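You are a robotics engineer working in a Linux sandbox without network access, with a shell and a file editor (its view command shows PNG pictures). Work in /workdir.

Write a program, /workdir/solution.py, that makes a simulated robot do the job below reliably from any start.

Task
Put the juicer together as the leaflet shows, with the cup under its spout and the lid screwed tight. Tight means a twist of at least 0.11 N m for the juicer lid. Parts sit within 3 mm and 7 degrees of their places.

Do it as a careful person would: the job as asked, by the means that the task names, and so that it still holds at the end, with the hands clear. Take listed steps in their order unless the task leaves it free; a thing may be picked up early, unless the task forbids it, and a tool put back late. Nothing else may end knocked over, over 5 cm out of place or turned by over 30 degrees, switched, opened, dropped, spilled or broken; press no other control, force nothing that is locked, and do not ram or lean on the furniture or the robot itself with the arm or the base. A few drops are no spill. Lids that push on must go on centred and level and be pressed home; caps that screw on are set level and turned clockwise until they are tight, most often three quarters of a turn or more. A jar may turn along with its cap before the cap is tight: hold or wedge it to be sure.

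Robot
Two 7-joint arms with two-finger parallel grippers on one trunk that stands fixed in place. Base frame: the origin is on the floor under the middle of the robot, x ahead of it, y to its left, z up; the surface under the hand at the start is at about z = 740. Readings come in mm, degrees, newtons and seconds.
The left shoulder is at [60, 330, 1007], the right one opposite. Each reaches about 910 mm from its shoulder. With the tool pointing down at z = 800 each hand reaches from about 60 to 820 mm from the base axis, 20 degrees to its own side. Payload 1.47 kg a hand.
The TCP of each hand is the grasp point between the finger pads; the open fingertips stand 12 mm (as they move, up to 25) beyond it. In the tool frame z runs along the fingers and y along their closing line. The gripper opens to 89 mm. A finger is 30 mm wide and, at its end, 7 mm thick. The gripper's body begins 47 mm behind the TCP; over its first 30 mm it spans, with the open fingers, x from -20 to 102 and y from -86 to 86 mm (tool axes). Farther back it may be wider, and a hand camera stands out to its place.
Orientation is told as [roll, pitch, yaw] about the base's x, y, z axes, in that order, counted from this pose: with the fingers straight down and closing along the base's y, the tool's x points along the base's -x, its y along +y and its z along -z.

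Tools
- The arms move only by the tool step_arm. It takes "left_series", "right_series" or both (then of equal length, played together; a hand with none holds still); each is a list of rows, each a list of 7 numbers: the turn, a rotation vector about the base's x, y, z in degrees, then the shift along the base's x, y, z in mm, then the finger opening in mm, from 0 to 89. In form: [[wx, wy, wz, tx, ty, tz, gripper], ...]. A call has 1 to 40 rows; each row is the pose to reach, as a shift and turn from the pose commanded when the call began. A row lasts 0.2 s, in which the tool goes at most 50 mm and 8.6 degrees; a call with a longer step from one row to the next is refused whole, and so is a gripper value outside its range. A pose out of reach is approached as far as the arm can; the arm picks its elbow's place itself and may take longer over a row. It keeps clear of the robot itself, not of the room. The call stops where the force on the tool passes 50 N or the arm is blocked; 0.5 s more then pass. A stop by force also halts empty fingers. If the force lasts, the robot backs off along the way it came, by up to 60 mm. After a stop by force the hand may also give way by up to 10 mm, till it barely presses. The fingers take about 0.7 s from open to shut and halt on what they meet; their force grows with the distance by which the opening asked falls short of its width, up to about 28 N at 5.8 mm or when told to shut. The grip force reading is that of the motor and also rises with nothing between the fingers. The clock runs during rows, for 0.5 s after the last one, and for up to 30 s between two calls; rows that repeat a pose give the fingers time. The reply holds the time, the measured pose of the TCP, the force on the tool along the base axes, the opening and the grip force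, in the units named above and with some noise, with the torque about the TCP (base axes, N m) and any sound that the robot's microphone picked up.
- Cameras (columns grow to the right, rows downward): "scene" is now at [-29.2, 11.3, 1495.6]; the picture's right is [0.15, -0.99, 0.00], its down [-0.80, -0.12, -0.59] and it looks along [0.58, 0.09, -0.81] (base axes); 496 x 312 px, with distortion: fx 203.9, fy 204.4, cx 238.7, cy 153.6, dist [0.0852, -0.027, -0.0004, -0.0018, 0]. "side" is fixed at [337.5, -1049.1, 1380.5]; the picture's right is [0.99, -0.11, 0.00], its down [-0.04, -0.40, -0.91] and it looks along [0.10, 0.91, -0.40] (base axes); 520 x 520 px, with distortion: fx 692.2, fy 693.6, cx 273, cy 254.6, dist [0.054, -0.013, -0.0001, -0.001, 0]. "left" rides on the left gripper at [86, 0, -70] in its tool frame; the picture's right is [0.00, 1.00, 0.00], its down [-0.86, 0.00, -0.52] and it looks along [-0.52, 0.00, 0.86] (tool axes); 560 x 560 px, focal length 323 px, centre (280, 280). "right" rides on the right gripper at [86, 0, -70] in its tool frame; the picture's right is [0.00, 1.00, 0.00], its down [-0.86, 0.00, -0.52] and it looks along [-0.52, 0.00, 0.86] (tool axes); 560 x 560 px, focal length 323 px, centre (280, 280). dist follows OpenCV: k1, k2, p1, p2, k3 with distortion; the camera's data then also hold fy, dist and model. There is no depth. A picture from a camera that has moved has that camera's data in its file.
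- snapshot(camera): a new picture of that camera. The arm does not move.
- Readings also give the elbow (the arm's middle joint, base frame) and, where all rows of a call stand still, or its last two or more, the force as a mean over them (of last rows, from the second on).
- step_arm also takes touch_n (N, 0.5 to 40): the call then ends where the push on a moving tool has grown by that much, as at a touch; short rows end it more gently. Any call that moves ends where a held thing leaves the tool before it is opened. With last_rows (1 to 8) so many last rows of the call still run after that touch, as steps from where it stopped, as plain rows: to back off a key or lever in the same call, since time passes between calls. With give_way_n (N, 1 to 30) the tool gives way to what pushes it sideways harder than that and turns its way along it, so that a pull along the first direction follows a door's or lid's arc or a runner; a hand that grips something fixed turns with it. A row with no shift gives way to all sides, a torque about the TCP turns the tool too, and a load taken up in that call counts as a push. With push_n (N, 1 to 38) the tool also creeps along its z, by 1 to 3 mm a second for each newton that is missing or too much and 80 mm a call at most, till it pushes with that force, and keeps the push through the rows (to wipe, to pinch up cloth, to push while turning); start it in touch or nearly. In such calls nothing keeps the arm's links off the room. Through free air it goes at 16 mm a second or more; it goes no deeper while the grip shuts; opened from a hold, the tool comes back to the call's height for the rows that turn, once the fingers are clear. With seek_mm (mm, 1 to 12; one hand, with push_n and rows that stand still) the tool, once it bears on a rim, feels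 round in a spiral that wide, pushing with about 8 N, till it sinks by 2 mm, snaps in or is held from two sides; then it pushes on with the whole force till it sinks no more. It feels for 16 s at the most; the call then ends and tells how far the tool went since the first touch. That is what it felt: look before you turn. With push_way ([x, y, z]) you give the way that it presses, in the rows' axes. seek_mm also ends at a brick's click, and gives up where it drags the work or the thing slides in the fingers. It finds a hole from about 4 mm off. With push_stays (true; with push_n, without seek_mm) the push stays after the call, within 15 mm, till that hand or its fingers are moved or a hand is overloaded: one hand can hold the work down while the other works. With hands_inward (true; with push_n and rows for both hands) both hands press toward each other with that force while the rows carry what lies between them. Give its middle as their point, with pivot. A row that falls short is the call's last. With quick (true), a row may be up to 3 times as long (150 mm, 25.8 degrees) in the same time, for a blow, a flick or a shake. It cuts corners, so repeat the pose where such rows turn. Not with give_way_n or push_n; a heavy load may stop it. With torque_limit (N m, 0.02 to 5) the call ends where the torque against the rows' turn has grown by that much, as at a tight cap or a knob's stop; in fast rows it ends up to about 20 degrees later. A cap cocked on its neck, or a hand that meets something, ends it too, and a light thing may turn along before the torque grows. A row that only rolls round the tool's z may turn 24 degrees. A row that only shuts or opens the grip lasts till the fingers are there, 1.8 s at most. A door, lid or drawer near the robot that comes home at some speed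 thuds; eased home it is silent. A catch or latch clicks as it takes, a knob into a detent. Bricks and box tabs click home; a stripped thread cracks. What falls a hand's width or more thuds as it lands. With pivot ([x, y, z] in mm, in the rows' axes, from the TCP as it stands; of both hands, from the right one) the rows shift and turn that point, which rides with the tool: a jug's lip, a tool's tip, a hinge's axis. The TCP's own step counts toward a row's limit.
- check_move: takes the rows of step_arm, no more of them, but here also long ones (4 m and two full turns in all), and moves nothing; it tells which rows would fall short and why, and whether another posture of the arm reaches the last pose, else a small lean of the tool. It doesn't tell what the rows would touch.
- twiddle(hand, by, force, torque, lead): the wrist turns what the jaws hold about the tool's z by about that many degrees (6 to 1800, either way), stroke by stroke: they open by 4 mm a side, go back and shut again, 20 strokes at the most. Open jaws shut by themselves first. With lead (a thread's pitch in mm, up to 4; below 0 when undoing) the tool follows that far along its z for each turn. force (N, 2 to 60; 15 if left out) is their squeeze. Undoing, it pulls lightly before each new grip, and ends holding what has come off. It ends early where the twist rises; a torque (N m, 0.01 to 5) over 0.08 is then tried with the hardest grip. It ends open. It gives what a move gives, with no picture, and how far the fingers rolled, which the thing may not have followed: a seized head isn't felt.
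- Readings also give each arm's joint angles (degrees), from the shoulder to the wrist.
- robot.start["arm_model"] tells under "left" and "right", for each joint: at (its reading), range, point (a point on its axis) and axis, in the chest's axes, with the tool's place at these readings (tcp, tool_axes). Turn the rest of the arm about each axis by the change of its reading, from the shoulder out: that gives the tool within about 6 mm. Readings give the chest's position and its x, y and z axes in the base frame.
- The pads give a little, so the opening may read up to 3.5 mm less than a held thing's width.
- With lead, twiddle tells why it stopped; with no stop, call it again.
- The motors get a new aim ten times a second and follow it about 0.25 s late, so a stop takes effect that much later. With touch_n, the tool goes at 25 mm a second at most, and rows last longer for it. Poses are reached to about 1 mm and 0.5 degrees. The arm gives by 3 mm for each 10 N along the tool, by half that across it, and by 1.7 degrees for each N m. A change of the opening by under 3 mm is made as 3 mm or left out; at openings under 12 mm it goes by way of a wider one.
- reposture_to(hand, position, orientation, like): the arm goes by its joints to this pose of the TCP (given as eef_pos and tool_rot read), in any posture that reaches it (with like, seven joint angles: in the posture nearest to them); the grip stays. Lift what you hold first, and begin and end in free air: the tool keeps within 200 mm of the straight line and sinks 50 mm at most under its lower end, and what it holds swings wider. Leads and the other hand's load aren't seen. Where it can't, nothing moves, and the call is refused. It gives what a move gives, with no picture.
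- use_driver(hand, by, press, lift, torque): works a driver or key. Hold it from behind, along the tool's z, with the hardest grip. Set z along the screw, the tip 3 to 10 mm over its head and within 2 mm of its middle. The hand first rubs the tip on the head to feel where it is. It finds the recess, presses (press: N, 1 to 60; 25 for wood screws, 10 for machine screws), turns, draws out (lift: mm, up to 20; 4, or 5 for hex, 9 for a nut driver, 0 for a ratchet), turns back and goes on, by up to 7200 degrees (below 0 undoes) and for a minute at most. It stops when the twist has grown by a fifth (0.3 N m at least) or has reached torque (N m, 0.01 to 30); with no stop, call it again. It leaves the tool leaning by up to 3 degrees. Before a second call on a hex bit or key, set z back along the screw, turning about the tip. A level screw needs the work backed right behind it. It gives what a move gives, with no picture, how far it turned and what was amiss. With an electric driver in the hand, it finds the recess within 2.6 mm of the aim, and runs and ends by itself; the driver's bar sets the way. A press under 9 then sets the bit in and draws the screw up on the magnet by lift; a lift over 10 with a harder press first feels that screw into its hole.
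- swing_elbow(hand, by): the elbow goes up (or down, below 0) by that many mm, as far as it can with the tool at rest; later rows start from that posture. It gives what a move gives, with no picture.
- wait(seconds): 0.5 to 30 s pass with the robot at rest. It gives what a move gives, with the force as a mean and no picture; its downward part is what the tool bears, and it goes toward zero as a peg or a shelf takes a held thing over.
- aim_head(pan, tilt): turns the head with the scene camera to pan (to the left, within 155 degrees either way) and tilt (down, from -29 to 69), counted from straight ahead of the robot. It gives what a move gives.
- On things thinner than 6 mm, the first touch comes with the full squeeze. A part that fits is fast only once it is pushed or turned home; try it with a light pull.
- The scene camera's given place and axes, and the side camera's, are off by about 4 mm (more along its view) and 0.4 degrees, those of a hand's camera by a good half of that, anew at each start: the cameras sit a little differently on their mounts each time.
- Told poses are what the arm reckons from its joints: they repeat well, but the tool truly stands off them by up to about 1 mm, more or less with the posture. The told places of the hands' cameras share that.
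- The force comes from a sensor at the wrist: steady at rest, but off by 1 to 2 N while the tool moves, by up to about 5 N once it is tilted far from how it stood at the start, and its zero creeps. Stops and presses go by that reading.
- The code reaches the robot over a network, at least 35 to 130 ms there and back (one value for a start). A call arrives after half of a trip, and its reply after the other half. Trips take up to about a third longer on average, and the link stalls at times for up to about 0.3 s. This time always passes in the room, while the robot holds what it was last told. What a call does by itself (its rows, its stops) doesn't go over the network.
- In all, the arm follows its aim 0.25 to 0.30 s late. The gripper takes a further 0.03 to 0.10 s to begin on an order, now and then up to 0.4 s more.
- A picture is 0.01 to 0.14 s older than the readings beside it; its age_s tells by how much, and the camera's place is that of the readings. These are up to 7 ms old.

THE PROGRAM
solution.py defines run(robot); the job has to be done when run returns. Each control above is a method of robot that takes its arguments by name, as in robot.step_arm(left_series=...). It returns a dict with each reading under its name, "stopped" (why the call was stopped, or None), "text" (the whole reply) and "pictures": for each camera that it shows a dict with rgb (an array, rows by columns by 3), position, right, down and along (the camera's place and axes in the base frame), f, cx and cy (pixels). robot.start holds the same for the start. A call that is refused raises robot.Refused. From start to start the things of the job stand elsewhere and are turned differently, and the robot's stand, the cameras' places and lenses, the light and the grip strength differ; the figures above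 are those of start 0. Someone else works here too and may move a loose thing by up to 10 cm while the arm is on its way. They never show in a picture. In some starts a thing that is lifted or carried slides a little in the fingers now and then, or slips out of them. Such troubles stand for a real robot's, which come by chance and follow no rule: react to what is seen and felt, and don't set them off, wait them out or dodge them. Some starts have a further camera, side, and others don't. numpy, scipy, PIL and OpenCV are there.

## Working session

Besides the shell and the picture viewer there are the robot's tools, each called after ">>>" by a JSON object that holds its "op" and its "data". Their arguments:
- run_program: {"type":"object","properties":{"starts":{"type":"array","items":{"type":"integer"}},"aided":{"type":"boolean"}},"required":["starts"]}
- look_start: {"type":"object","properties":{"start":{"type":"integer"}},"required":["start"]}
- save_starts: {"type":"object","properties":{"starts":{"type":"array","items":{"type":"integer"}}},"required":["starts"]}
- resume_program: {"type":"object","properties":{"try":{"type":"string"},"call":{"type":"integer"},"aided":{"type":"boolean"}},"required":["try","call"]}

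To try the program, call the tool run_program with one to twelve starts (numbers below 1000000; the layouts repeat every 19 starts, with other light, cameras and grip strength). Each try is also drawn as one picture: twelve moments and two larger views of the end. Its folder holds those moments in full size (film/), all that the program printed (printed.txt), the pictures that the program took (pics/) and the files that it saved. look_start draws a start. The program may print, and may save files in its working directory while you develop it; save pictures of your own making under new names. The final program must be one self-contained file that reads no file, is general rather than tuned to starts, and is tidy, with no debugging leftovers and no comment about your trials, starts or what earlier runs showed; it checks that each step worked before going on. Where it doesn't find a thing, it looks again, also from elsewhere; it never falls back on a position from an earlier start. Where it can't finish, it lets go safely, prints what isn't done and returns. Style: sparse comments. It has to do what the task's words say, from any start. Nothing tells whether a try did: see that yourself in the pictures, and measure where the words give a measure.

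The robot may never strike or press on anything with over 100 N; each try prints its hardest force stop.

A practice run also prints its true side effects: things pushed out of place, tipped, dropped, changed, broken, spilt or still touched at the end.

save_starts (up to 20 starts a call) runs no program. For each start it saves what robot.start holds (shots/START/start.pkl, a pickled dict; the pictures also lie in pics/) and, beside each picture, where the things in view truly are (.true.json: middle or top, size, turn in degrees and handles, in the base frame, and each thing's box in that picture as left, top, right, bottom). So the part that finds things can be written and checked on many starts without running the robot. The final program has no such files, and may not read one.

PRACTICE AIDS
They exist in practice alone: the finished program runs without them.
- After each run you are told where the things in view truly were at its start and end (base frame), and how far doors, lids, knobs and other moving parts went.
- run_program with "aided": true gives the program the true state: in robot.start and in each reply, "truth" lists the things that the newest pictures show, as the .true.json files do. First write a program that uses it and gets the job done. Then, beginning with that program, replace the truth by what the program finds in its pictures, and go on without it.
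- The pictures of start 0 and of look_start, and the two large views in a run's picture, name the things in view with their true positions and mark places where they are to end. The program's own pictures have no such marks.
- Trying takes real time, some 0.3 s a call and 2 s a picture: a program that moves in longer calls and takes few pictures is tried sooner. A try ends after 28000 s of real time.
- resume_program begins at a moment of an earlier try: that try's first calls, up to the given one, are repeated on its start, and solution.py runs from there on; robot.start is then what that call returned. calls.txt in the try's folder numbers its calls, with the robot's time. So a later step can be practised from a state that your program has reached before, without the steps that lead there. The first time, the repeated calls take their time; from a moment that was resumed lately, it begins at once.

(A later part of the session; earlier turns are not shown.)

```bash
cd /workdir && cat src/60_job.py
```

```text
# ---------------------------------------------------------------- the job

LOOKOUT_HEIGHT = 1130.0
LOOKOUTS = (("left", 480, 400, -90), ("left", 480, 120, -90), ("right", 480, -360, 90), ("right", 480, -80, 100),
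            ("right", 480, -100, -90), ("right", 520, -330, -45), ("right", 450, -200, 180),
            ("left", 480, 200, 90), ("left", 520, 330, 45), ("left", 450, 200, 180))
PARKING = {"left": (320, 480, 1120), "right": (320, -480, 1120)}
SURE, PLAUSIBLE = 0.48, 0.33
GOES = 12
THREAD_DEPTH, THREAD_LEAD, TIGHT = 4.0, 3.0, 0.2


class Job:
    def __init__(self, robot):
        self.start = robot.start
        readings = {"stopped": None, **robot.start}
        self.arms = {side: Arm(robot, side, readings) for side in HANDS}
        self.working = self.arms["left"]
        self.where = {}
        self.placed = []
        self.places = []
        self.lid_turned = False

    # ---- what is known

    def seat(self, part):
        return self.where[MOTOR] @ frame(part.seat)

    def poses(self):
        return {**self.where, **{part: self.seat(part) for part in self.placed}}

    def room(self, without=None):
        return Room(np.array([column for part, pose in self.poses().items() if part is not without
                              for column in columns(part, pose)]).reshape(-1, 4), self.places)

    def stack(self):
        """The shape of the motor with what has been put on it."""
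        parts = [(part.shape, np.array(part.seat, float)) for part in (MOTOR, *self.placed)]
        return Group([member for member in parts if member[0] is not CUP.body],
                     screens=[member for member in parts if member[0] is CUP.body])

    # ---- getting about

    def travel(self, arm, goal):
        """Goes to above the goal, well over what stands on the way."""
        way = crossing(arm.side, arm.aim, goal, arm.roll)
        if arm.hold:
            arm.cross(goal, cruise_height(way, arm.hold.points, self.room(arm.hold.part)))
        else:
            arm.cross(goal, max(goal[2, 3], TABLE + 200, cruise_height(way, hand_points(OPEN), self.room())))

    def park(self, arm):
        if not arm.parked:
            spots = upright(PARKING[arm.side]) @ TURNS @ pointing_down(ORIGIN, 0)
            self.travel(arm, spots[np.abs(Posture(arm.side, spots).roll - np.clip(arm.roll, -110, 110)).argmin()])
            arm.parked = True

    def arm(self, side):
        """The arm of that side, with the other one out of its way."""
        for other in self.arms.values():
            if other.side != side:
                self.park(other)
        self.working = self.arms[side]
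        return self.working

    # ---- searching

    def go_to_lookout(self, side, tool):
        arm = self.arm(side)
        arm.opening = OPEN
        self.travel(arm, tool)
        return arm

    def lookout_for(self, target, eyes):
        """The hand and tool pose from which the target shows well, and not as from those eyes."""
        options = []
        for side, shoulder in SHOULDERS.items():
            for yaw in YAWS[::3]:
                out = (target - 30 * heading(yaw) - shoulder)[:2]
                tool = pointing_down((*(shoulder[:2] + unit(out) * np.clip(length(out), 260, 570)), LOOKOUT_HEIGHT), yaw)
                eye, arm = apply(tool, CAMERA_MOUNT[:3, 3]), Posture(side, tool)
                off_centre = acos(unit(target - eye) @ tool[:3, :3] @ (-sin(20), 0, cos(20)))
                hidden = self.room().clearance(np.linspace(target, eye, 20)[3:]).min() < 0
                novelty = min([200, *(length(eye - other) for other in eyes)])
                cost = off_centre + 30 * hidden - 0.4 * novelty + 0.03 * abs(arm.roll - self.arms[side].roll)
                if arm.easy:
                    options.append((cost + 12 * (side != self.working.side), side, tool))
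        return min(options, key=lambda option: option[0])[1:]

    def sort_out(self, sightings, views):
        """The best rated sighting of each part that isn't in the place of some other thing."""
        taken, found = list(self.poses().items()), {}
        for seen in sorted(sightings, key=lambda seen: -seen.rating(views)):
            part = seen.part
            clashes = any(length((seen.middle - other.middle(pose))[:2]) < max(part.body.radius, other.body.radius)
                          for other, pose in taken if other.on_table(pose) and part.on_table(seen.pose))
            if part not in found and not clashes:
                found[part] = seen
                taken.append((part, seen.pose))
        return found

    def survey(self, wanted, finders, at_hand=(), hints=()):
        """Looks from one place after another till each wanted part has shown well from three of them."""
        at_hand, hints, rounds = list(at_hand), list(hints), list(LOOKOUTS)
        views, sightings, followed = [], [], []
        while at_hand or hints or rounds:
            if at_hand:
                view = at_hand.pop()
            elif hints:
                view = self.go_to_lookout(*self.lookout_for(hints.pop(0), [view.eye for view in views])).look()
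            else:
                side, x, y, yaw = rounds.pop(0)
                view = self.go_to_lookout(side, pointing_down((x, y, LOOKOUT_HEIGHT), yaw)).look()
            views.append(view)
            new = [Sighting(view, part, pose) for part in wanted for finder in finders for pose in finder(view, part)]
            sightings += [seen for seen in new if seen.own * seen.share > PLAUSIBLE]
            found = self.sort_out(sightings, views)
            missing = [part for part in wanted if part not in found or found[part].rating(views) < SURE]
            if not missing:
                break
            fresh = [seen for seen in sightings if sum(length(seen.middle - place) < 30 for place in followed) < 2]
            leads = self.sort_out(fresh, views)
            if not at_hand and not hints and len(followed) < 8 and all(part in leads for part in missing):
                followed.append(leads[missing[0]].middle)
                hints.append(followed[-1])
        for part, seen in found.items():
            if seen.rating(views) > (SURE if lean(seen.pose) > FALLEN else PLAUSIBLE):
                self.where[part] = part.resting(seen.pose) if part.on_table(seen.pose) else seen.pose

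    def search(self, part, near):
        """Looks for a part that has fallen or been moved."""
        def find_on_seat(view, _):
            return find_perched(view, part, self.seat(part))

        finders = [find_standing, find_lying]
        if length((near - self.seat(part)[:3, 3])[:2]) < 160:
            finders.append(find_on_seat)
        near = np.array([*near[:2], self.room().top(near, 0) + 30])
        self.survey([part], finders, hints=[near, near])

    # ---- measuring

    def calibrate(self):
        for side in HANDS:
            fit = camera_mount(self.start["pictures"][side])
            for _, x, y, yaw in [lookout for lookout in LOOKOUTS if lookout[0] == side][:3]:
                if fit.support > 0.75:
                    break
                arm = self.go_to_lookout(side, pointing_down((x, y, LOOKOUT_HEIGHT), yaw))
                fit = max(fit, camera_mount(arm.picture()), key=lambda candidate: candidate.support)
            self.arms[side].mount = fit.pose

    def locate(self, view, part):
        """The loose part's pose in a close view."""
        expected, fit = self.where[part], None
        if part.on_table(expected) and lean(expected) < 4:
            pose = view.best_of(part.shape, [expected], grid(span(8, 1), span(8, 1), [0]))
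            fit = view.refine(part.shape, turn_to_key(view, part, pose), [3, 3, 1, 0, 0, 3])
        if fit is None or fit.support < 0.45:
            fit = measure(view, part, expected)
        if fit.support < 0.38 or fit.count < 30:
            raise Trouble(f"the {part.name} is not where it was")
        pose = right_way_round(view, fit.pose) if part is CUP else fit.pose
        return part.resting(pose) if part.on_table(pose) else pose

    def locate_stack(self, view):
        stack = self.stack()
        top = max(part.seat[2] + part.body.height for part in (MOTOR, *self.placed)) * UP
        for yaws, reach, step in (([0], 5, 1), (span(15, 5), 110, 3)):
            pose = view.best_of(stack, [self.where[MOTOR] @ upright(ORIGIN, yaw) for yaw in yaws],
                                grid(span(reach, step), span(reach, step), [0]))
            fit = view.refine(stack, pose, [2, 2, 1, 0.15, 0.15, step], pivot=top)
            if fit.support >= 0.35:
                self.where[MOTOR] = upright(apply(fit.pose, top) - top, bearing(fit.pose[:3, 0]))
                return
        raise Trouble("the motor is not where it was")

    def check_hold(self, arm, view):
        """Measures how the load lies in the fingers, and takes it out of the view."""
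        hold, tool = arm.hold, arm.pose
        part, pads = hold.part, (fingertip(hold.grip.width) - 8) * UP
        fits = []
        for swings, shifts in (([0], grid(span(2, 1), span(2, 1), span(5, 1))),
                               (span(24, 4), grid(span(10, 2), span(2, 2), np.arange(-8, 21, 2)))):
            poses = [tool @ turn_about(pads, (0, swing, 0)) @ inverse(hold.tool) for swing in swings]
            pose = view.best_of(part.shape, poses, shifts @ tool[:3, :3].T)
            pose = turn_to_key(view, part, pose)
            fits.append(view.refine(part.shape, pose, [1.5, 1.5, 3, 2, 2, 2], pivot=apply(hold.tool, pads)))
        fit = fits[1] if fits[1].support > fits[0].support + 0.08 else fits[0]
        if fit.support < 0.3:
            if hold.grip.inside or arm.read("finger_gap") < 1.5:
                arm.hold = None
            raise Trouble(f"the {part.name} does not show in the fingers")
        hold.tool = inverse(fit.pose) @ tool
        view.hide(apply(fit.pose, 1.02 * part.body.cloud))

    def check_seat(self, arm, part):
        view, seat = arm.look(), self.seat(part)
        pose = view.best_of(part.top, [self.where[part]], grid(span(3, 1), span(3, 1), span(6, 1)))
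        fit = view.refine(part.top, pose, [2, 2, 3, 2, 2, 2], prior=self.where[part], pivot=part.body.height * UP)
        wider = measure(view, part, fit.pose)
        if wider.support > fit.support + 0.08:
            fit = wider
        if fit.support < 0.35:
            raise Trouble(f"the {part.name} does not show in its place")
        self.where[part] = fit.pose
        miss = part.middle(fit.pose) - part.middle(seat)
        askew = max(lean(fit.pose), abs(wrap(bearing(fit.pose[:3, 0]) - bearing(seat[:3, 0]))) if part.key else 0)
        if length(miss[:2]) > (3 if part is CUP else 4.5) or abs(miss[2]) > 4.5 or askew > 5:
            print(f"The {part.name} sits {length(miss):.1f} mm and {askew:.0f} degrees off.")
            return False
        return True

    # ---- handling

    def pick(self, side, hold):
        """Takes the part up, unless it turns out to be elsewhere."""
        arm, part, grip = self.arm(side), hold.part, hold.grip
        arm.opening = OPEN
        self.travel(arm, withdrawn(self.where[part] @ hold.tool, HOVER))
        for distance, tolerance in ((HOVER, 10), (NEAR, 3)):
            expected = self.where[part]
            arm.move(withdrawn(expected @ hold.tool, distance), step=distance / 3)
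            pose = self.where[part] = self.locate(arm.look(), part)
            if length(part.middle(pose) - part.middle(expected)) > tolerance or length(turn_between(pose, expected)) > 10:
                return False
            arm.opening = grip.ready
        arm.move(withdrawn(pose @ hold.tool, NEAR), step=10)
        if not arm.feel(pose @ hold.tool):
            raise Trouble(f"the fingers met something over the {part.name}")
        arm.set_fingers(grip.hold)
        if not grip.inside and abs(arm.read("finger_gap") - grip.width) > 4:
            arm.set_fingers(grip.ready)
            raise Trouble(f"the fingers did not close on the {part.name}")
        if part is LID and self.lid_turned:
            self.unscrew(arm)
        arm.hold = replace(hold, tool=inverse(pose) @ arm.pose)
        arm.rise(self.room(part).drop_to(pose) + 15, step=10)
        self.check_hold(arm, arm.look())
        return True

    def tool_for(self, arm, goal):
        """The tool's pose that puts the load at the goal, a round one turned as it hangs."""
        tool = arm.hold.at(goal)
        yaw = 0 if arm.hold.part.key else bearing(arm.aim[:3, 1]) - bearing(tool[:3, 1])
        return turn_about(goal[:3, 3], yaw * UP) @ tool

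    def carry(self, arm, goal):
        hold, room = arm.hold, self.room(arm.hold.part)
        tools, costs = placings(arm.side, hold, goal, room)
        costs += 0.005 * np.abs(Posture(arm.side, tools).roll - arm.roll)
        for i in [0] if hold.part.key else costs.argsort():
            if costs[i] < NEVER and way_is_clear(arm.side, hold, arm.aim, hold.stand_off(tools[i]), room):
                return self.travel(arm, hold.stand_off(tools[i]))
        raise Trouble(f"the {hold.part.name} can't be put down as it is held")

    def lower(self, arm, tool):
        """Lowers the load till it stands; one that is held from inside hangs too loosely to be pressed."""
        arm.feel(shifted(tool, (0 if arm.hold.grip.inside else -2) * UP))

    def let_go(self, arm):
        hold, arm.hold = arm.hold, None
        self.where[hold.part] = arm.pose @ inverse(hold.tool)
        arm.set_fingers(hold.grip.ready)
        self.back_off(arm)

    def back_off(self, arm):
        arm.withdraw(35, step=7)
        arm.opening = OPEN
        arm.rise(35)

    def insert(self, arm):
        hold, part = arm.hold, arm.hold.part
        for _ in range(6):
            view = arm.look()
            self.check_hold(arm, view)
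            self.locate_stack(view)
            goal = shifted(self.seat(part), (THREAD_DEPTH if part is LID else 0) * UP)
            tool = self.tool_for(arm, goal)
            over = shifted(tool, self.room(part).drop_to(goal) * UP)
            aside = hold.stand_off(over)
            spare = np.clip(min(arm.headroom(over), arm.headroom(aside)), 0, 10) * UP
            if arm.aim[2, 3] > over[2, 3] + 35 or apart(arm.aim, aside) > 10:
                arm.move(at_height(aside, max(arm.aim[2, 3], over[2, 3])), step=10)
                arm.feel(shifted(aside, spare), newtons=6)
                continue
            arm.move(shifted(over, spare), step=10)
            self.lower(arm, tool)
            if arm.pose[2, 3] > tool[2, 3] + 2.5 and not hold.grip.inside:
                arm.press(8, seek_mm=4)
            if arm.pose[2, 3] < tool[2, 3] + (8 if hold.grip.inside else 2.5):
                return
            arm.rise(over[2, 3] + 5 - arm.aim[2, 3], step=8)
            arm.move(at_height(aside, arm.aim[2, 3]), step=10)
        raise Trouble(f"the {part.name} does not go in")

    def tighten(self, arm):
        arm.press(6)
        self.lid_turned = True
        for _ in range(3):
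            reply = arm.twiddle(by=360, force=30, torque=TIGHT, lead=THREAD_LEAD)
            if "torque asked for" in reply["text"]:
                return
        raise Trouble("the lid does not get tight")

    def unscrew(self, arm):
        arm.twiddle(by=-400, force=30, lead=-THREAD_LEAD)
        arm.set_fingers(LID.grip.hold)
        self.lid_turned = False

    def set_down(self, arm, spot):
        part = arm.hold.part
        self.carry(arm, spot)
        self.check_hold(arm, arm.look())
        tool = self.tool_for(arm, spot)
        arm.move(at_height(tool, arm.aim[2, 3]))
        self.lower(arm, tool)
        self.let_go(arm)
        pose = self.where[part]
        self.where[part] = part.resting(pose) if lean(pose) > FALLEN else upright((*pose[:2, 3], TABLE), bearing(pose[:3, 0]))

    def attempt(self, part):
        """One go at a step; tells whether the part is now in its place."""
        source, seat, room = self.where[part], self.seat(part), self.room(part)
        direct = lean(source) < FALLEN and plan_transfer(part, part.grip, source, seat, room)
        plan = direct or plan_relay(part, source, seat, room)
        if not plan:
            raise Trouble(f"no hand can bring the {part.name}")
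        if not self.pick(plan.side, plan.hold):
            return False
        arm = self.working
        if not direct:
            self.set_down(arm, plan.goal)
            return False
        self.carry(arm, seat)
        self.insert(arm)
        if part is LID:
            self.tighten(arm)
        self.let_go(arm)
        return self.check_seat(arm, part)

    # ---- when a step goes wrong

    def put_aside(self, arm):
        """Sets the load down on a free place of the table."""
        room = self.room(arm.hold.part)
        for place in room.free_spots(arm.hold.part):
            costs = placings(arm.side, arm.hold, upright(place), room)[1]
            if costs.min() < NEVER:
                return self.set_down(arm, upright(place, YAWS[costs.argmin()]))
        raise Trouble(f"there is no room for the {arm.hold.part.name}")

    def recover(self, part):
        """Frees the hand and finds the part again."""
        arm = self.working
        if arm.hold:
            return self.put_aside(arm)
        self.where.pop(part, None)
        near = arm.pose[:3, 3]
        self.back_off(arm)
        self.search(part, near)

    def put_in(self, part):
        failed = part not in self.where
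        for _ in range(GOES):
            try:
                if failed:
                    self.recover(part)
                if part not in self.where:
                    print(f"The {part.name} is not to be seen.")
                    break
                failed = False
                if self.attempt(part):
                    return
            except Trouble as trouble:
                print(f"Setback: {trouble}.")
                failed = True
        raise Trouble(f"the {part.name} could not be put in")

    def assemble(self):
        self.calibrate()
        self.survey(THINGS, [find_standing], [arm.view(self.start["pictures"][side]) for side, arm in self.arms.items()])
        if MOTOR not in self.where:
            raise Trouble("the motor is not to be seen")
        self.places = [pose[:2, 3] for pose in self.where.values()]
        for part in STEPS:
            self.put_in(part)
            self.placed.append(part)

    def clear_hands(self):
        arm = self.working
        if arm.hold:
            arm.feel(at_height(arm.aim, TABLE + arm.aim[2, 3] - apply(arm.aim, arm.hold.points)[:, 2].min()))
            self.let_go(arm)
        self.park(arm)
        for other in self.arms.values():
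            self.park(other)


def run(robot):
    job = Job(robot)
    for stage in (job.assemble, job.clear_hands):
        try:
            stage()
        except Trouble as trouble:
            print(f"Stopped: {trouble}.")
    missing = [part.name for part in STEPS if part not in job.placed]
    print(f"Not in place: {', '.join(missing)}." if missing else "The juicer is assembled and its lid is tight.")
```

```bash
cd /workdir && ls runs | tail -30; cat dev/hooks.py dev/inject.py dev/inj.sh dev/ev.sh; cat dev/lib.py
```

```text
022_start10
022_start11
022_start12
022_start13
022_start14
022_start15
022_start16
022_start17
022_start18
022_start8
022_start9
023_start13
023_start3
023_start8
024_start1
024_start10
024_start13
024_start16
024_start17
024_start3
024_start5
024_start8
025_start0
025_start11
025_start12
025_start2
025_start4
025_start6
025_start7
025_start9


# ======== development hooks ========
import pickle, time as _time, traceback
_N = dict(motor='juicer motor', cup='juice cup', bowl='juicer bowl', cage='wiper cage', sieve='juicer sieve', auger='juicer auger', lid='juicer lid', pusher='food pusher')
_G = dict(truth={}, n=0, tag='', fit=None, job=None, calls=0)
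def _true(name):
    t = _G['truth'].get(_N[name])
    if t is None: return None
    c = np.array(t['centre'], float) - {'motor': 41, 'bowl': 24}.get(name, 0) * heading(t['yaw'])
    return c, t
def _err(part, pose):
    r = _true(part.name)
    if r is None or pose is None: return ''
    c, t = r; h = t['size'][2] if t['tilt'] == 0 else part.body.height
    e = apply(pose, (0, 0, h / 2)) - c
    return f"err {e.round(1)} lean {lean(pose):.1f}/{t['tilt']}" + (f" dyaw {wrap(bearing(pose[:3,0])-t['yaw']):.1f}" if part.key else '')
def _say(*a): print(f"[{_G['calls']} {_G['job'].arms['left'].readings['time_s']:.0f}s]", *a, file=open('log.txt', 'a'))
_call = Arm.call
def call(self, control, **kw):
    _G['calls'] += 1
    try: rep = _call(self, control, **kw)
    except Trouble as t:
        _say('  ** CALL', control, t, 'at', self.pose[:3, 3]); raise
    for t in rep.get('truth') or []:
        if t['name'] not in _N.values(): continue
        old = _G['truth'].get(t['name']); held = [a.hold and _N[a.hold.part.name] for a in _G['job'].arms.values()]
        if old and t['name'] not in held and (np.linalg.norm(np.subtract(old['centre'], t['centre'])) > 3.5 or abs(old['tilt'] - t['tilt']) > 4):
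            _say('  ** TRUTH MOVED', t['name'], old['centre'], '->', t['centre'], 'tilt', t['tilt'], 'during', control, _G['tag'], self.side[0], self.pose[:3, 3].round())
        _G['truth'][t['name']] = t
    extra = [l[:260] for l in rep.get('text', '').split('\n') if not l.startswith(('left', 'right', 'chest', 'head', 'time', 'stops so far'))]
    if control == 'snapshot':
        _G['n'] += 1; p = rep['pictures'][self.side]; j = _G['job']
        pickle.dump(dict(pic=p, cam=self.side, truth=dict(_G['truth']), rep={k: v for k, v in self.readings.items() if k not in ('pictures', 'arm_model')}, mount=self.mount, aim=self.aim, load=self.hold and self.hold.part.name, held=self.hold and self.hold.tool,
                         where={k.name: v for k, v in j.where.items()}, placed=[k.name for k in j.placed], places=j.places), open(f"snap_{_G['n']:03d}_{_G['tag']}.pkl", 'wb'))
    elif extra or control in ('reposture_to',) or 'push_n' in kw:
        _say('   ', control, self.side[0], self.pose[:3, 3], 'F', self.read('force'), 'j', np.round(self.read('joint angles')), extra)
    return rep
Arm.call = call
_refine = View.refine
def refine(*a, **k):
    f = _refine(*a, **k); _G['fit'] = f; return f
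View.refine = refine
_best = best_fit
def best_fit(fits):
    f = _G['fit'] = _best(fits); return f
def _sup(): return f"#{_G['n']} sup {_G['fit'].support:.2f}/{_G['fit'].count}"
def _wrap(cls, name, before=None, after=None):
    inner = getattr(cls, name)
    def outer(self, *a, **k):
        if before: before(self, *a)
        try: r = inner(self, *a, **k)
        except Trouble as t:
            if not getattr(t, 'told', 0): _say('  !! TROUBLE in', name, t, _sup()); t.told = 1
            raise
        if after: after(self, r, *a)
        return r
    setattr(cls, name, outer)
def _tag(t): _G['tag'] = t
_wrap(Job, 'sort_out', None, lambda s, r, x, v: len(r) < 3 and _G.get('sorted') != _G['n'] and (_G.update(sorted=_G['n']), _say('    sorted', f"#{_G['n']}", [f'{p.name} {x.rating(v):.2f} {x.middle.round()} {lean(x.pose):.0f}' for p, x in r.items()])))
_wrap(Job, 'survey', lambda s, w, *a: _tag('survey' if len(w) > 1 else 'search_' + w[0].name), lambda s, r, w, *a: [_say('survey' if len(w) > 1 else '  ** FOUND', f"#{_G['n']}", p.name, p in s.where and p.middle(s.where[p]).round(), _err(p, s.where.get(p))) for p in w])
def _pk(s, side, h):
    t = s.where[h.part] @ h.tool; p = Posture(side, t); _tag('pick_' + h.part.name)
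    _say('PICK', h.part.name, side, f"yaw {wrap(bearing(t[:3,0])+180):.0f} tilt {180-lean(t):.0f} beta {180-lean(h.tool):.0f} room {p.headroom:.0f} j", np.round(p.joints))
_wrap(Job, 'pick', _pk)
_wrap(Job, 'locate', None, lambda s, r, v, p: _say('  locate', _sup(), _err(p, r)))
_wrap(Job, 'locate_stack', None, lambda s, r, v: _say('  stack', _sup(), _err(MOTOR, s.where[MOTOR])))
_wrap(Job, 'check_hold', None, lambda s, r, a, v: _say('  hold', _sup(), 'in hand', inverse(a.hold.tool)[:3, 3].round(1), 'gap', a.read('finger_gap'), _err(a.hold.part, a.pose @ inverse(a.hold.tool)), 'j', np.round(a.read('joint angles'))))
_wrap(Job, 'insert', lambda s, a: _tag('insert_' + a.hold.part.name), lambda s, r, a: _say('  inserted', (a.pose @ inverse(a.hold.tool) - s.seat(a.hold.part))[:3, 3].round(1), 'F', a.read('force')))
_wrap(Job, 'check_seat', lambda s, a, p: _tag('check_' + p.name), lambda s, r, a, p: _say('  seated' if r else '  !! NOT SEATED', _sup(), (s.where[p] - s.seat(p))[:3, 3].round(1), _err(p, s.where[p]), 'TRUE', _true(p.name) and (_true(p.name)[0] - apply(upright(_true('motor')[0] * [1, 1, 0], _true('motor')[1]['yaw']), p.seat))[:2].round(1), _true(p.name) and _true(p.name)[1]['foot_top_z']))
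_wrap(Job, 'set_down', lambda s, a, spot: (_tag('down_' + a.hold.part.name), _say('SET DOWN', spot[:2, 3])))
_wrap(Job, 'attempt')
_wrap(Job, 'recover', lambda s, p: (_tag('recover_' + p.name), _say('RECOVER', p.name, s.working.hold and 'held', s.working.pose[:3, 3])))
_init = Job.__init__
def init(self, robot):
    _init(self, robot); _G.update(job=self, truth={t['name']: t for t in robot.start.get('truth') or []}, n=0, calls=0)
Job.__init__ = init
_run = run
def run(robot):
    t = _time.time(); np.set_printoptions(suppress=True, linewidth=200)
    _run(robot); print('real', round(_time.time() - t), 'cpu', round(_time.process_time()))


# ======== practice drops ========
_DROPS = {}
def _drop(arm, poses):
    hold = arm.hold; arm.opening = hold.grip.ready if hold.grip.inside else min(OPEN, hold.grip.width + 22)
    _say('  ** INJECTED drop of', hold.part.name, 'at', arm.pose[:3, 3]); arm.hold = None
    arm.follow(poses); arm.follow([arm.aim] * 2); arm.aim = arm.pose
    raise Trouble(f"the {hold.part.name} was dropped for practice")
_carry = Job.carry
def carry(self, arm, goal):
    part = arm.hold.part; mode = _DROPS.get(part.name); rng = _G['rng']
    if mode in ('tip', 'carry'):
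        del _DROPS[part.name]
        share = rng.uniform(.2, .7) if mode == 'tip' else rng.uniform(.3, .95)
        there = shifted(arm.aim, share * (goal - arm.aim)[:3, 3] * [1, 1, 0])
        if mode == 'carry':
            arm.cross(there, cruise_height(np.array([at_height(goal, 0) @ arm.hold.tool]), arm.hold.points, self.room(part)))
            _drop(arm, [shifted(arm.aim, k * 25 * unit((goal - arm.aim)[:3, 3] * [1, 1, 0])) for k in (1, 2, 3)])
        there = arm.aim; room = self.room(part)
        for s in np.linspace(share, 0, 8):
            cand = shifted(arm.aim, s * (goal - arm.aim)[:3, 3] * [1, 1, 0] + rng.normal(0, 30, 3) * [1, 1, 0])
            if room.beside(cand[:3, 3]).min() > 95: there = cand; break
        for k in range(300):
            angle = dict(cup=48, pusher=45, auger=65, sieve=50, lid=60).get(part.name, 60)
            t = turn_about(there[:3, 3], angle * heading(rng.uniform(0, 360))) @ there
            t = shifted(t, (TABLE + 14 - apply(t, arm.hold.points)[:, 2].min()) * UP)
            if Posture(arm.side, t).easy and Posture(arm.side, t).headroom > 50 and room.clearance(apply(t, np.vstack([arm.hold.points, hand_points(OPEN)]))).min() > 15 and room.strays(apply(t, arm.hold.points)) < 50 and way_is_clear(arm.side, arm.hold, arm.aim, t, room):
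                self.travel(arm, t); arm.feel(t); _drop(arm, [arm.aim] * 2)
    return _carry(self, arm, goal)
Job.carry = carry
_locate_stack = Job.locate_stack
def locate_stack(self, view):
    arm = self.working; mode = _DROPS.get(arm.hold.part.name)
    if mode == 'stack':
        del _DROPS[arm.hold.part.name]
        if arm.hold.part.body.radius < 40 or _G['rng'].random() < .4:
            arm.move(shifted(arm.aim, _G['rng'].uniform(3, 35) * heading(bearing(arm.aim[:3, 0]))))
        _drop(arm, [arm.aim] * 2)
    return _locate_stack(self, view)
Job.locate_stack = locate_stack
_run2 = run
def run(robot):
    rng = _G['rng'] = np.random.default_rng(int(np.asarray(robot.start['pictures']['left']['rgb'], np.int64).sum()) + _SEED)
    for name, modes in _PLAN.items():
        _DROPS[name] = modes[rng.integers(len(modes))]
    _run2(robot)
#!/bin/sh
# inj.sh SEED "dict(...)"
cd /workdir && ./build.sh dev && cat dev/inject.py >> solution.py && printf '_SEED = %s\n_PLAN = %s\n' "$1" "$2" >> solution.py
#!/bin/sh
for d in "$@"; do echo "=== $d"; grep -E "\*\*|!!|SET DOWN" $d/log.txt | grep -v -E "TRUTH MOVED wiper cage.*pick_cage|TROUBLE.*(slipped|practice)" | sed 's/  */ /g; s/\.0\b//g; s/juicer //; s/step_arm //' | cut -c1-${W:-190}; done
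import sys,glob,pickle,os,json
sys.path.insert(0,'/workdir/dev')
for _f in sorted(glob.glob('/workdir/src/*.py')): exec(compile(open(_f).read(),_f,'exec'))
import meas
from base import rpy
def calib(p):
    f=camera_mount(p); return f.pose,f.support
PART={p.name:p for p in THINGS}
def start(s): return pickle.load(open(f'/workdir/shots/{s}/start.pkl','rb'))
def tool(rep,h): return frame(rep[h+'_eef_pos'],rpy(*rep[h+'_tool_rot']))
def told(p): return frame(p['position'],np.stack([p['right'],p['down'],p['along']],1))
NAMES=dict(motor='juicer motor',cup='juice cup',bowl='juicer bowl',cage='wiper cage',sieve='juicer sieve',auger='juicer auger',lid='juicer lid',pusher='food pusher')
def true_pose(t):
    k=[a for a,b in NAMES.items() if b==t['name']][0]
    c=np.array(t['centre'],float)-{'motor':41,'bowl':24}.get(k,0)*heading(t['yaw']); c[2]=t['foot_top_z'][0]
    return upright(c,t['yaw'])
def draw(v,shape,pose,w=None,size=560,g=.65,col=(0,255,255),extra=()):
    P,n=v.outline(shape,pose); uv=v.project(P); c=(uv.min(0)+uv.max(0))/2; h=w or (uv.max(0)-uv.min(0)).max()*.6; k=size/2/h
    M=np.array([[k,0,size/2-k*c[0]],[0,k,size/2-k*c[1]]])
    im=meas.gam(cv2.warpAffine(v.rgb.astype(np.uint8),M,(size,size),flags=cv2.INTER_CUBIC),g).copy()
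    for sh,po,cl in [(shape,pose,col),*extra]:
        uv=v.project(v.outline(sh,po)[0]); fr=sample(v.free,uv)>.99
        for a,f in zip(uv@M[:,:2].T+M[:,2],fr): cv2.circle(im,(int(a[0]*16),int(a[1]*16)),18,cl if f else (255,0,255),-1,cv2.LINE_AA,4)
    return im[::-1,::-1]
_M=pickle.load(open('/workdir/dev/mounts.pkl','rb'))
def mount(s,h):
    if (s,h) not in _M: _M[s,h]=calib(start(s)['pictures'][h])[0]
    return _M[s,h]
def view(run,n,mode=0):
    d=meas.load(run,n); h=d['cam']; s=int(run.split('start')[1]); T=tool(d['rep'],h)
    v=View(d['pic'],T@mount(s,h)); v.tool=T; v.hand=h; v.gap=d['rep'][h+'_finger_gap']; v.told=told(d['pic'])
    v.truth={k:true_pose(t) for k,b in NAMES.items() for t in (d['truth'].values() if 'truth' in d else things(s)) if t['name']==b}
    return v
def things(s):
    o={}
    for f in glob.glob(f'/workdir/shots/{s}/pics/*.true.json'):
        for t in json.load(open(f))['things']: o[t['name']]=t
    return list(o.values())
def snapview(run,n,hand=True):
    d=meas.load(run,n); h=d['cam']; T=tool(d['rep'],h)
    v=View(d['pic'],T@d['mount']); v.tool=T; v.d=d; v.name=f'{run}#{n}'
    if hand:
        for b in hand_blocks(d['rep'][h+'_finger_gap']): v.hide(apply(T,b))
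    return v
def snaps(run,pat='*'): return [int(os.path.basename(f)[5:8]) for f in sorted(glob.glob(f'/workdir/runs/{run}/snap_*{pat}*'))]
def draw(v,shape,pose,w=None,size=560,g=.65,col=(0,255,255),extra=()):
    P,n=v.outline(shape,pose); uv=v.project(P); c=(uv.min(0)+uv.max(0))/2; h=w or (uv.max(0)-uv.min(0)).max()*.65; k=size/2/h
    M=np.array([[k,0,size/2-k*c[0]],[0,k,size/2-k*c[1]]])
    im=meas.gam(cv2.warpAffine(v.rgb.astype(np.uint8),M,(size,size),flags=cv2.INTER_CUBIC),g).copy()
    for sh,po,cl in [(shape,pose,col),*extra]:
        uv=v.project(v.outline(sh,po)[0]); fr=sample(v.free,uv)>.99
        for a,f in zip(uv@M[:,:2].T+M[:,2],fr): cv2.circle(im,(int(a[0]*16),int(a[1]*16)),18,cl if f else (255,0,255),-1,cv2.LINE_AA,4)
    return im[::-1,::-1]
def fit_true(v,p):
    t=v.d['truth'][NAMES[p.name]]; c=np.array(t['centre'],float)
    po=v.best_of(p.body,tipped(p.body.middle,c,[t['tilt']],5),grid(span(6,1),span(6,1),[0]))
    return v.refine(p.body,po,[3,3,1,2,2,4],pivot=p.body.middle)
def colour_at(v,p,pose):
    i,o,z=p.patch; P=apply(pose,np.vstack([circle(r,z,24)[0] for r in np.linspace(i,o,5)[1:]]))
    rgb=(sample(v.rgb,v.project(P))+2)/(np.median(v.rgb[::4,::4][v.free[::4,::4]>0],axis=0)+2)
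    return np.median(np.stack([rgb.mean(-1),rgb[:,0]/rgb[:,1],rgb[:,1]/rgb[:,2]],1),axis=0).round(2)
```

```bash
cd /workdir && W=150 dev/ev.sh runs/025_start7 runs/025_start6 | head -150
```

```text
=== runs/025_start7
[24 69s] ** TRUTH MOVED juice cup [674, -296, 782] -> [657, -290, 782] tilt 0 during pick_cup r [ 655. -285. 885.]
[25 70s] ** TRUTH MOVED juice cup [657, -290, 782] -> [605, -271, 782] tilt 0 during wait pick_cup r [ 655. -285. 885.]
[26 70s] !! TROUBLE in locate the cup is not where it was #5 sup 0.27/155
[49 126s] ** FOUND #10 cup [ 605. -271. 782.] err [0.1 0. 0.5] lean 0/0
[95 204s] ** CALL the bowl slipped out of the fingers at [397.5 240. 871. ]
[96 204s] ** TRUTH MOVED bowl [440, 237, 782] -> [425, 239, 782] tilt 0 during recover_bowl l [397. 240. 876.]
[110 237s] ** FOUND #21 bowl [430. 264. 782.] err [1.6 1.3 0. ] lean 0/0 dyaw 0.6
[128 274s] ** INJECTED drop of bowl at [ 449.9 112.2 1012.8]
[129 275s] ** TRUTH MOVED bowl [492, 117, 963] -> [611, 422, 797] tilt 17 during pick_bowl l [ 487. 47. 1013.]
[130 277s] ** TRUTH MOVED bowl [611, 422, 797] -> [641, 469, 782] tilt 0 during pick_bowl l [ 487. 47. 1013.]
[147 335s] ** FOUND #28 bowl [658. 454. 782.] err [-1.4 -0.4 0. ] lean 0/0 dyaw -0.7
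[238 475s] ** INJECTED drop of auger at [ 332.7 64.9 1061. ]
[239 477s] ** TRUTH MOVED auger [332, 64, 1012] -> [176, 128, 757] tilt 63 during pick_auger l [ 405. 46. 1062.]
[285 653s] ** FOUND #57 auger [187. 141. 764.] err [11.3 13.6 7.1] lean 108.9/63
[291 687s] !! TROUBLE in locate the auger is not where it was #58 sup 0.29/104
[326 792s] ** FOUND #66 auger [179. 135. 769.] err [ 2.5 8. 11.9] lean 83/63
[331 822s] !! TROUBLE in pick the right arm can't reach #66 sup 0.00/0
[347 867s] ** FOUND #70 auger [176. 128. 765.] err [0.3 0.9 7.9] lean 102.9/63
[351 889s] !! TROUBLE in pick the right arm can't reach #70 sup 0.31/91
[365 927s] ** FOUND #74 auger [180. 128. 770.] err [ 4.5 0.8 13.3] lean 78.4/62
=== runs/025_start6
[32 70s] ** INJECTED drop of cup at [627.4 -42.8 986.3]
[33 72s] ** TRUTH MOVED juice cup [630, -44, 941] -> [635, -32, 783] tilt 0 during pick_cup r [595. 24. 986.]
[54 133s] ** FOUND #10 cup [637. -33. 782.] err [ 1.8 -0.5 0.5] lean 0/0
[56 146s] ** TRUTH MOVED motor [504, 57, 816] -> [510, 144, 816] tilt 0 during pick_cup l [636. -32. 883.]
[101 210s] ** INJECTED drop of bowl at [ 473.4 148.3 1013.7]
[102 211s] ** TRUTH MOVED bowl [515, 158, 964] -> [461, 252, 798] tilt 18 during pick_bowl l [ 455. 76. 1014.]
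[102 211s] ** TRUTH MOVED wiper cage [408, 265, 768] -> [376, 255, 768] tilt 0 during pick_bowl l [ 455. 76. 1014.]
[103 212s] ** TRUTH MOVED bowl [461, 252, 798] -> [459, 241, 788] tilt 5 during pick_bowl l [ 455. 76. 1014.]
[103 212s] ** TRUTH MOVED wiper cage [376, 255, 768] -> [342, 244, 768] tilt 0 during pick_bowl l [ 455. 76. 1014.]
[137 338s] ** FOUND #27 bowl [473. 255. 782.] err [-2. -3.7 -6. ] lean 0/5 dyaw -0.2
[166 390s] !! TROUBLE in locate the cage is not where it was #33 sup 0.16/341
[179 419s] ** FOUND #36 cage [341. 244. 768.] err [-1.5 -0.2 0. ] lean 0/0
[249 538s] ** INJECTED drop of auger at [ 451.4 185.3 1063.3]
[250 539s] ** TRUTH MOVED auger [452, 186, 1013] -> [526, 300, 770] tilt 80 during pick_auger l [ 478. 115. 1063.]
[251 540s] ** TRUTH MOVED auger [526, 300, 770] -> [690, 316, 770] tilt 80 during pick_auger l [ 478. 116. 1063.]
[252 542s] ** TRUTH MOVED auger [690, 316, 770] -> [776, 212, 770] tilt 79 during recover_auger l [ 479. 116. 1097.]
[265 596s] ** FOUND #53 auger [775. 210. 769.] err [-1.1 -1.8 -1.1] lean 83.5/79
[278 629s] SET DOWN [560. -40.]
[286 648s] ** TRUTH MOVED auger [562, -40, 783] -> [540, -41, 778] tilt 0 during down_auger l [548. -41. 781.]
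[329 711s] ** INJECTED drop of lid at [ 452.7 31.3 1050.2]
[330 712s] ** TRUTH MOVED lid [453, 31, 1016] -> [458, -44, 781] tilt 115 during pick_lid l [ 465. 105. 1050.]
[343 747s] ** FOUND #68 lid [457. -43. 781.] err [-1.1 -0.1 -0. ] lean 115.6/116
[357 781s] SET DOWN [540. -40.]
[417 917s] ** INJECTED drop of pusher at [ 453.3 134.5 1147.6]
[418 919s] ** TRUTH MOVED food pusher [454, 135, 1091] -> [454, 136, 1067] tilt 0 during insert_pusher r [ 453. 134. 1148.]
[439 992s] ** FOUND #85 pusher [ 453. 136. 1067.] err [-1.5 -0.3 0.1] lean 0.6/0
```

```bash
cd /workdir && for d in runs/020_* runs/022_* runs/023_* runs/024_* runs/025_*; do grep -H -A3 -E "slipped out" $d/log.txt | grep -E "CALL|TRUTH MOVED" | sed 's/runs.//; s/.log.txt//; s/  */ /g; s/\.0\b//g; s/juicer //; s/step_arm //' | cut -c1-170; done
```

```text
020_start0:[40 81s] ** CALL the cup slipped out of the fingers at [653.6 187.1 988.5] stopped in row 5 (left hand): the held thing left the tool; the commanded pose is no
020_start0-[41 83s] ** TRUTH MOVED juice cup [650, 183, 964] -124 -> [650, 184, 794] -110 tilt 0 during recover_cup left [653.6 187. 992.9]
020_start0:[56 100s] ** CALL the cup slipped out of the fingers at [ 657.9 187.9 1015.6] stopped in row 5 (left hand): the held thing left the tool; the commanded pose is
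020_start0-[57 101s] ** TRUTH MOVED juice cup [651, 183, 815] -115 -> [649, 184, 794] -107 tilt 0 during recover_cup left [ 658.4 187.9 1017.5]
020_start0:[259 445s] ** CALL the pusher slipped out of the fingers at [ 385.3 -31.9 1149.4] stopped in row 9 (left hand): the held thing left the tool; the commanded pos
020_start0-[260 446s] ** TRUTH MOVED food pusher [384, -33, 826] -19 -> [408, -69, 764] 25 tilt 85 during recover_pusher left [ 385.3 -31.7 1151.8]
020_start2:[139 224s] ** CALL the auger slipped out of the fingers at [ 339.4 439.1 1048.2] stopped in row 7 (left hand): the held thing left the tool; the commanded pose
020_start2-[140 226s] ** TRUTH MOVED auger [340, 440, 818] -86 -> [307, 458, 778] -86 tilt 0 during recover_auger left [ 339.2 438.7 1050.1]
020_start5:[109 197s] ** CALL the bowl slipped out of the fingers at [730.9 361.9 995.4] stopped in row 5 (left hand): the held thing left the tool; the commanded pose is
020_start5-[110 198s] ** TRUTH MOVED bowl [702, 373, 821] 0 -> [705, 371, 782] 0 tilt 0 during wait recover_bowl left [730.9 361.9 995.3]
022_start11:[182 307s] ** CALL the lid slipped out of the fingers at [ 382.2 -158.8 858.3] stopped in row 5 (right hand): the held thing left the tool; the commanded pose
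022_start11-[183 309s] ** TRUTH MOVED lid [382, -160, 784] -4 -> [391, -160, 783] -7 tilt 0 during recover_lid right [ 382.5 -158.9 892.8]
022_start13:[133 223s] ** CALL the auger slipped out of the fingers at [369.5 345. 867.9] stopped in row 5 (left hand): the held thing left the tool; the commanded pose i
022_start13:[147 239s] ** CALL the auger slipped out of the fingers at [369. 345.9 865.8] stopped in row 5 (left hand): the held thing left the tool; the commanded pose i
022_start13-[148 241s] ** TRUTH MOVED auger [368, 346, 778] 102 -> [371, 344, 778] 106 tilt 0 during recover_auger left [368.8 346. 900.8]
022_start17:[136 204s] ** CALL the bowl slipped out of the fingers at [490.4 500.7 871.5] stopped in row 5 (left hand): the held thing left the tool; the commanded pose i
022_start17-[137 206s] ** TRUTH MOVED bowl [530, 529, 782] 117 -> [526, 523, 782] 124 tilt 0 during recover_bowl left [489.9 500.7 906.8]
022_start18:[39 79s] ** CALL the cup slipped out of the fingers at [334.3 153.7 871.4] stopped in row 7 (right hand): the held thing left the tool; the commanded pose is 
022_start18-[40 81s] ** TRUTH MOVED juice cup [335, 154, 864] 87 -> [335, 153, 794] 101 tilt 0 during recover_cup right [334.7 153.9 906.5]
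022_start8:[63 106s] ** CALL the bowl slipped out of the fingers at [ 579.7 387.1 1000.9] stopped in row 5 (left hand): the held thing left the tool; the commanded pose i
022_start8-[64 106s] ** TRUTH MOVED bowl [590, 445, 822] 15 -> [589, 444, 782] 15 tilt 0 during recover_bowl left [ 579.6 387.4 1002.9]
022_start8:[175 270s] ** CALL the lid slipped out of the fingers at [ 377.7 -215.3 858.4] stopped in row 5 (left hand): the held thing left the tool; the commanded pose i
022_start9:[145 232s] ** CALL the auger slipped out of the fingers at [ 368.5 125.3 1060.5] stopped in row 8 (left hand): the held thing left the tool; the commanded pose
022_start9-[146 234s] ** TRUTH MOVED auger [302, 328, 1011] -5 -> [358, 179, 778] -44 tilt 0 during recover_auger left [ 368.4 125.2 1062.3]
023_start13:[57 94s] ** CALL the bowl slipped out of the fingers at [597. 246.4 871. ]
023_start13-[58 96s] ** TRUTH MOVED bowl [626, 241, 782] -> [621, 241, 782] tilt 0 during recover_bowl l [597. 246. 906.]
023_start8:[31 60s] ** CALL the cup slipped out of the fingers at [647.3 103.7 927.7]
023_start8-[32 62s] ** TRUTH MOVED juice cup [679, 85, 923] -> [575, 64, 774] tilt 81 during recover_cup r [619. 116. 944.]
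024_start1:[65 119s] ** CALL the cup slipped out of the fingers at [637.5 131.8 949.6]
024_start1-[66 121s] ** TRUTH MOVED juice cup [637, 131, 962] -> [634, 132, 794] tilt 0 during recover_cup l [637. 132. 985.]
024_start1:[223 355s] ** CALL the auger slipped out of the fingers at [391.3 148.5 949.7]
024_start1-[224 357s] ** TRUTH MOVED auger [391, 148, 818] -> [437, 83, 769] tilt 85 during recover_auger l [391. 148. 985.]
024_start1:[360 644s] ** CALL the pusher slipped out of the fingers at [404.5 -69.9 968.8]
024_start1-[361 645s] ** TRUTH MOVED food pusher [551, -57, 950] -> [414, 23, 764] tilt 85 during recover_pusher l [405. -44. 993.]
024_start1:[413 753s] ** CALL the pusher slipped out of the fingers at [ 507.9 -5.1 1010.7]
024_start1-[414 755s] ** TRUTH MOVED food pusher [508, -5, 826] -> [593, -36, 764] tilt 85 during recover_pusher l [ 507. -5. 1046.]
024_start13:[160 262s] ** CALL the auger slipped out of the fingers at [459.9 220.6 880.6]
024_start13-[161 264s] ** TRUTH MOVED auger [430, 253, 929] -> [281, 266, 770] tilt 80 during recover_auger l [481. 197. 896.]
024_start5:[285 498s] ** CALL the pusher slipped out of the fingers at [ 570.4 -168.3 912.1]
024_start5-[286 500s] ** TRUTH MOVED food pusher [610, -168, 926] -> [667, -162, 786] tilt 0 during recover_pusher r [ 545. -162. 936.]
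024_start8:[86 145s] ** CALL the bowl slipped out of the fingers at [571.1 386. 871.4]
024_start8-[87 147s] ** TRUTH MOVED bowl [590, 445, 782] -> [585, 437, 782] tilt 0 during recover_bowl l [571. 386. 907.]
024_start8:[185 304s] ** CALL the auger slipped out of the fingers at [418.3 334.6 862.5]
024_start8:[342 623s] ** CALL the pusher slipped out of the fingers at [ 457.6 -260.8 816.7]
025_start7:[95 204s] ** CALL the bowl slipped out of the fingers at [397.5 240. 871. ]
025_start7-[96 204s] ** TRUTH MOVED bowl [440, 237, 782] -> [425, 239, 782] tilt 0 during recover_bowl l [397. 240. 876.]
025_start9:[130 264s] ** CALL the bowl slipped out of the fingers at [ 409.5 114.9 1013.6]
025_start9-[131 266s] ** TRUTH MOVED bowl [455, 74, 821] -> [570, 35, 784] tilt 83 during recover_bowl l [ 409. 115. 1049.]
```

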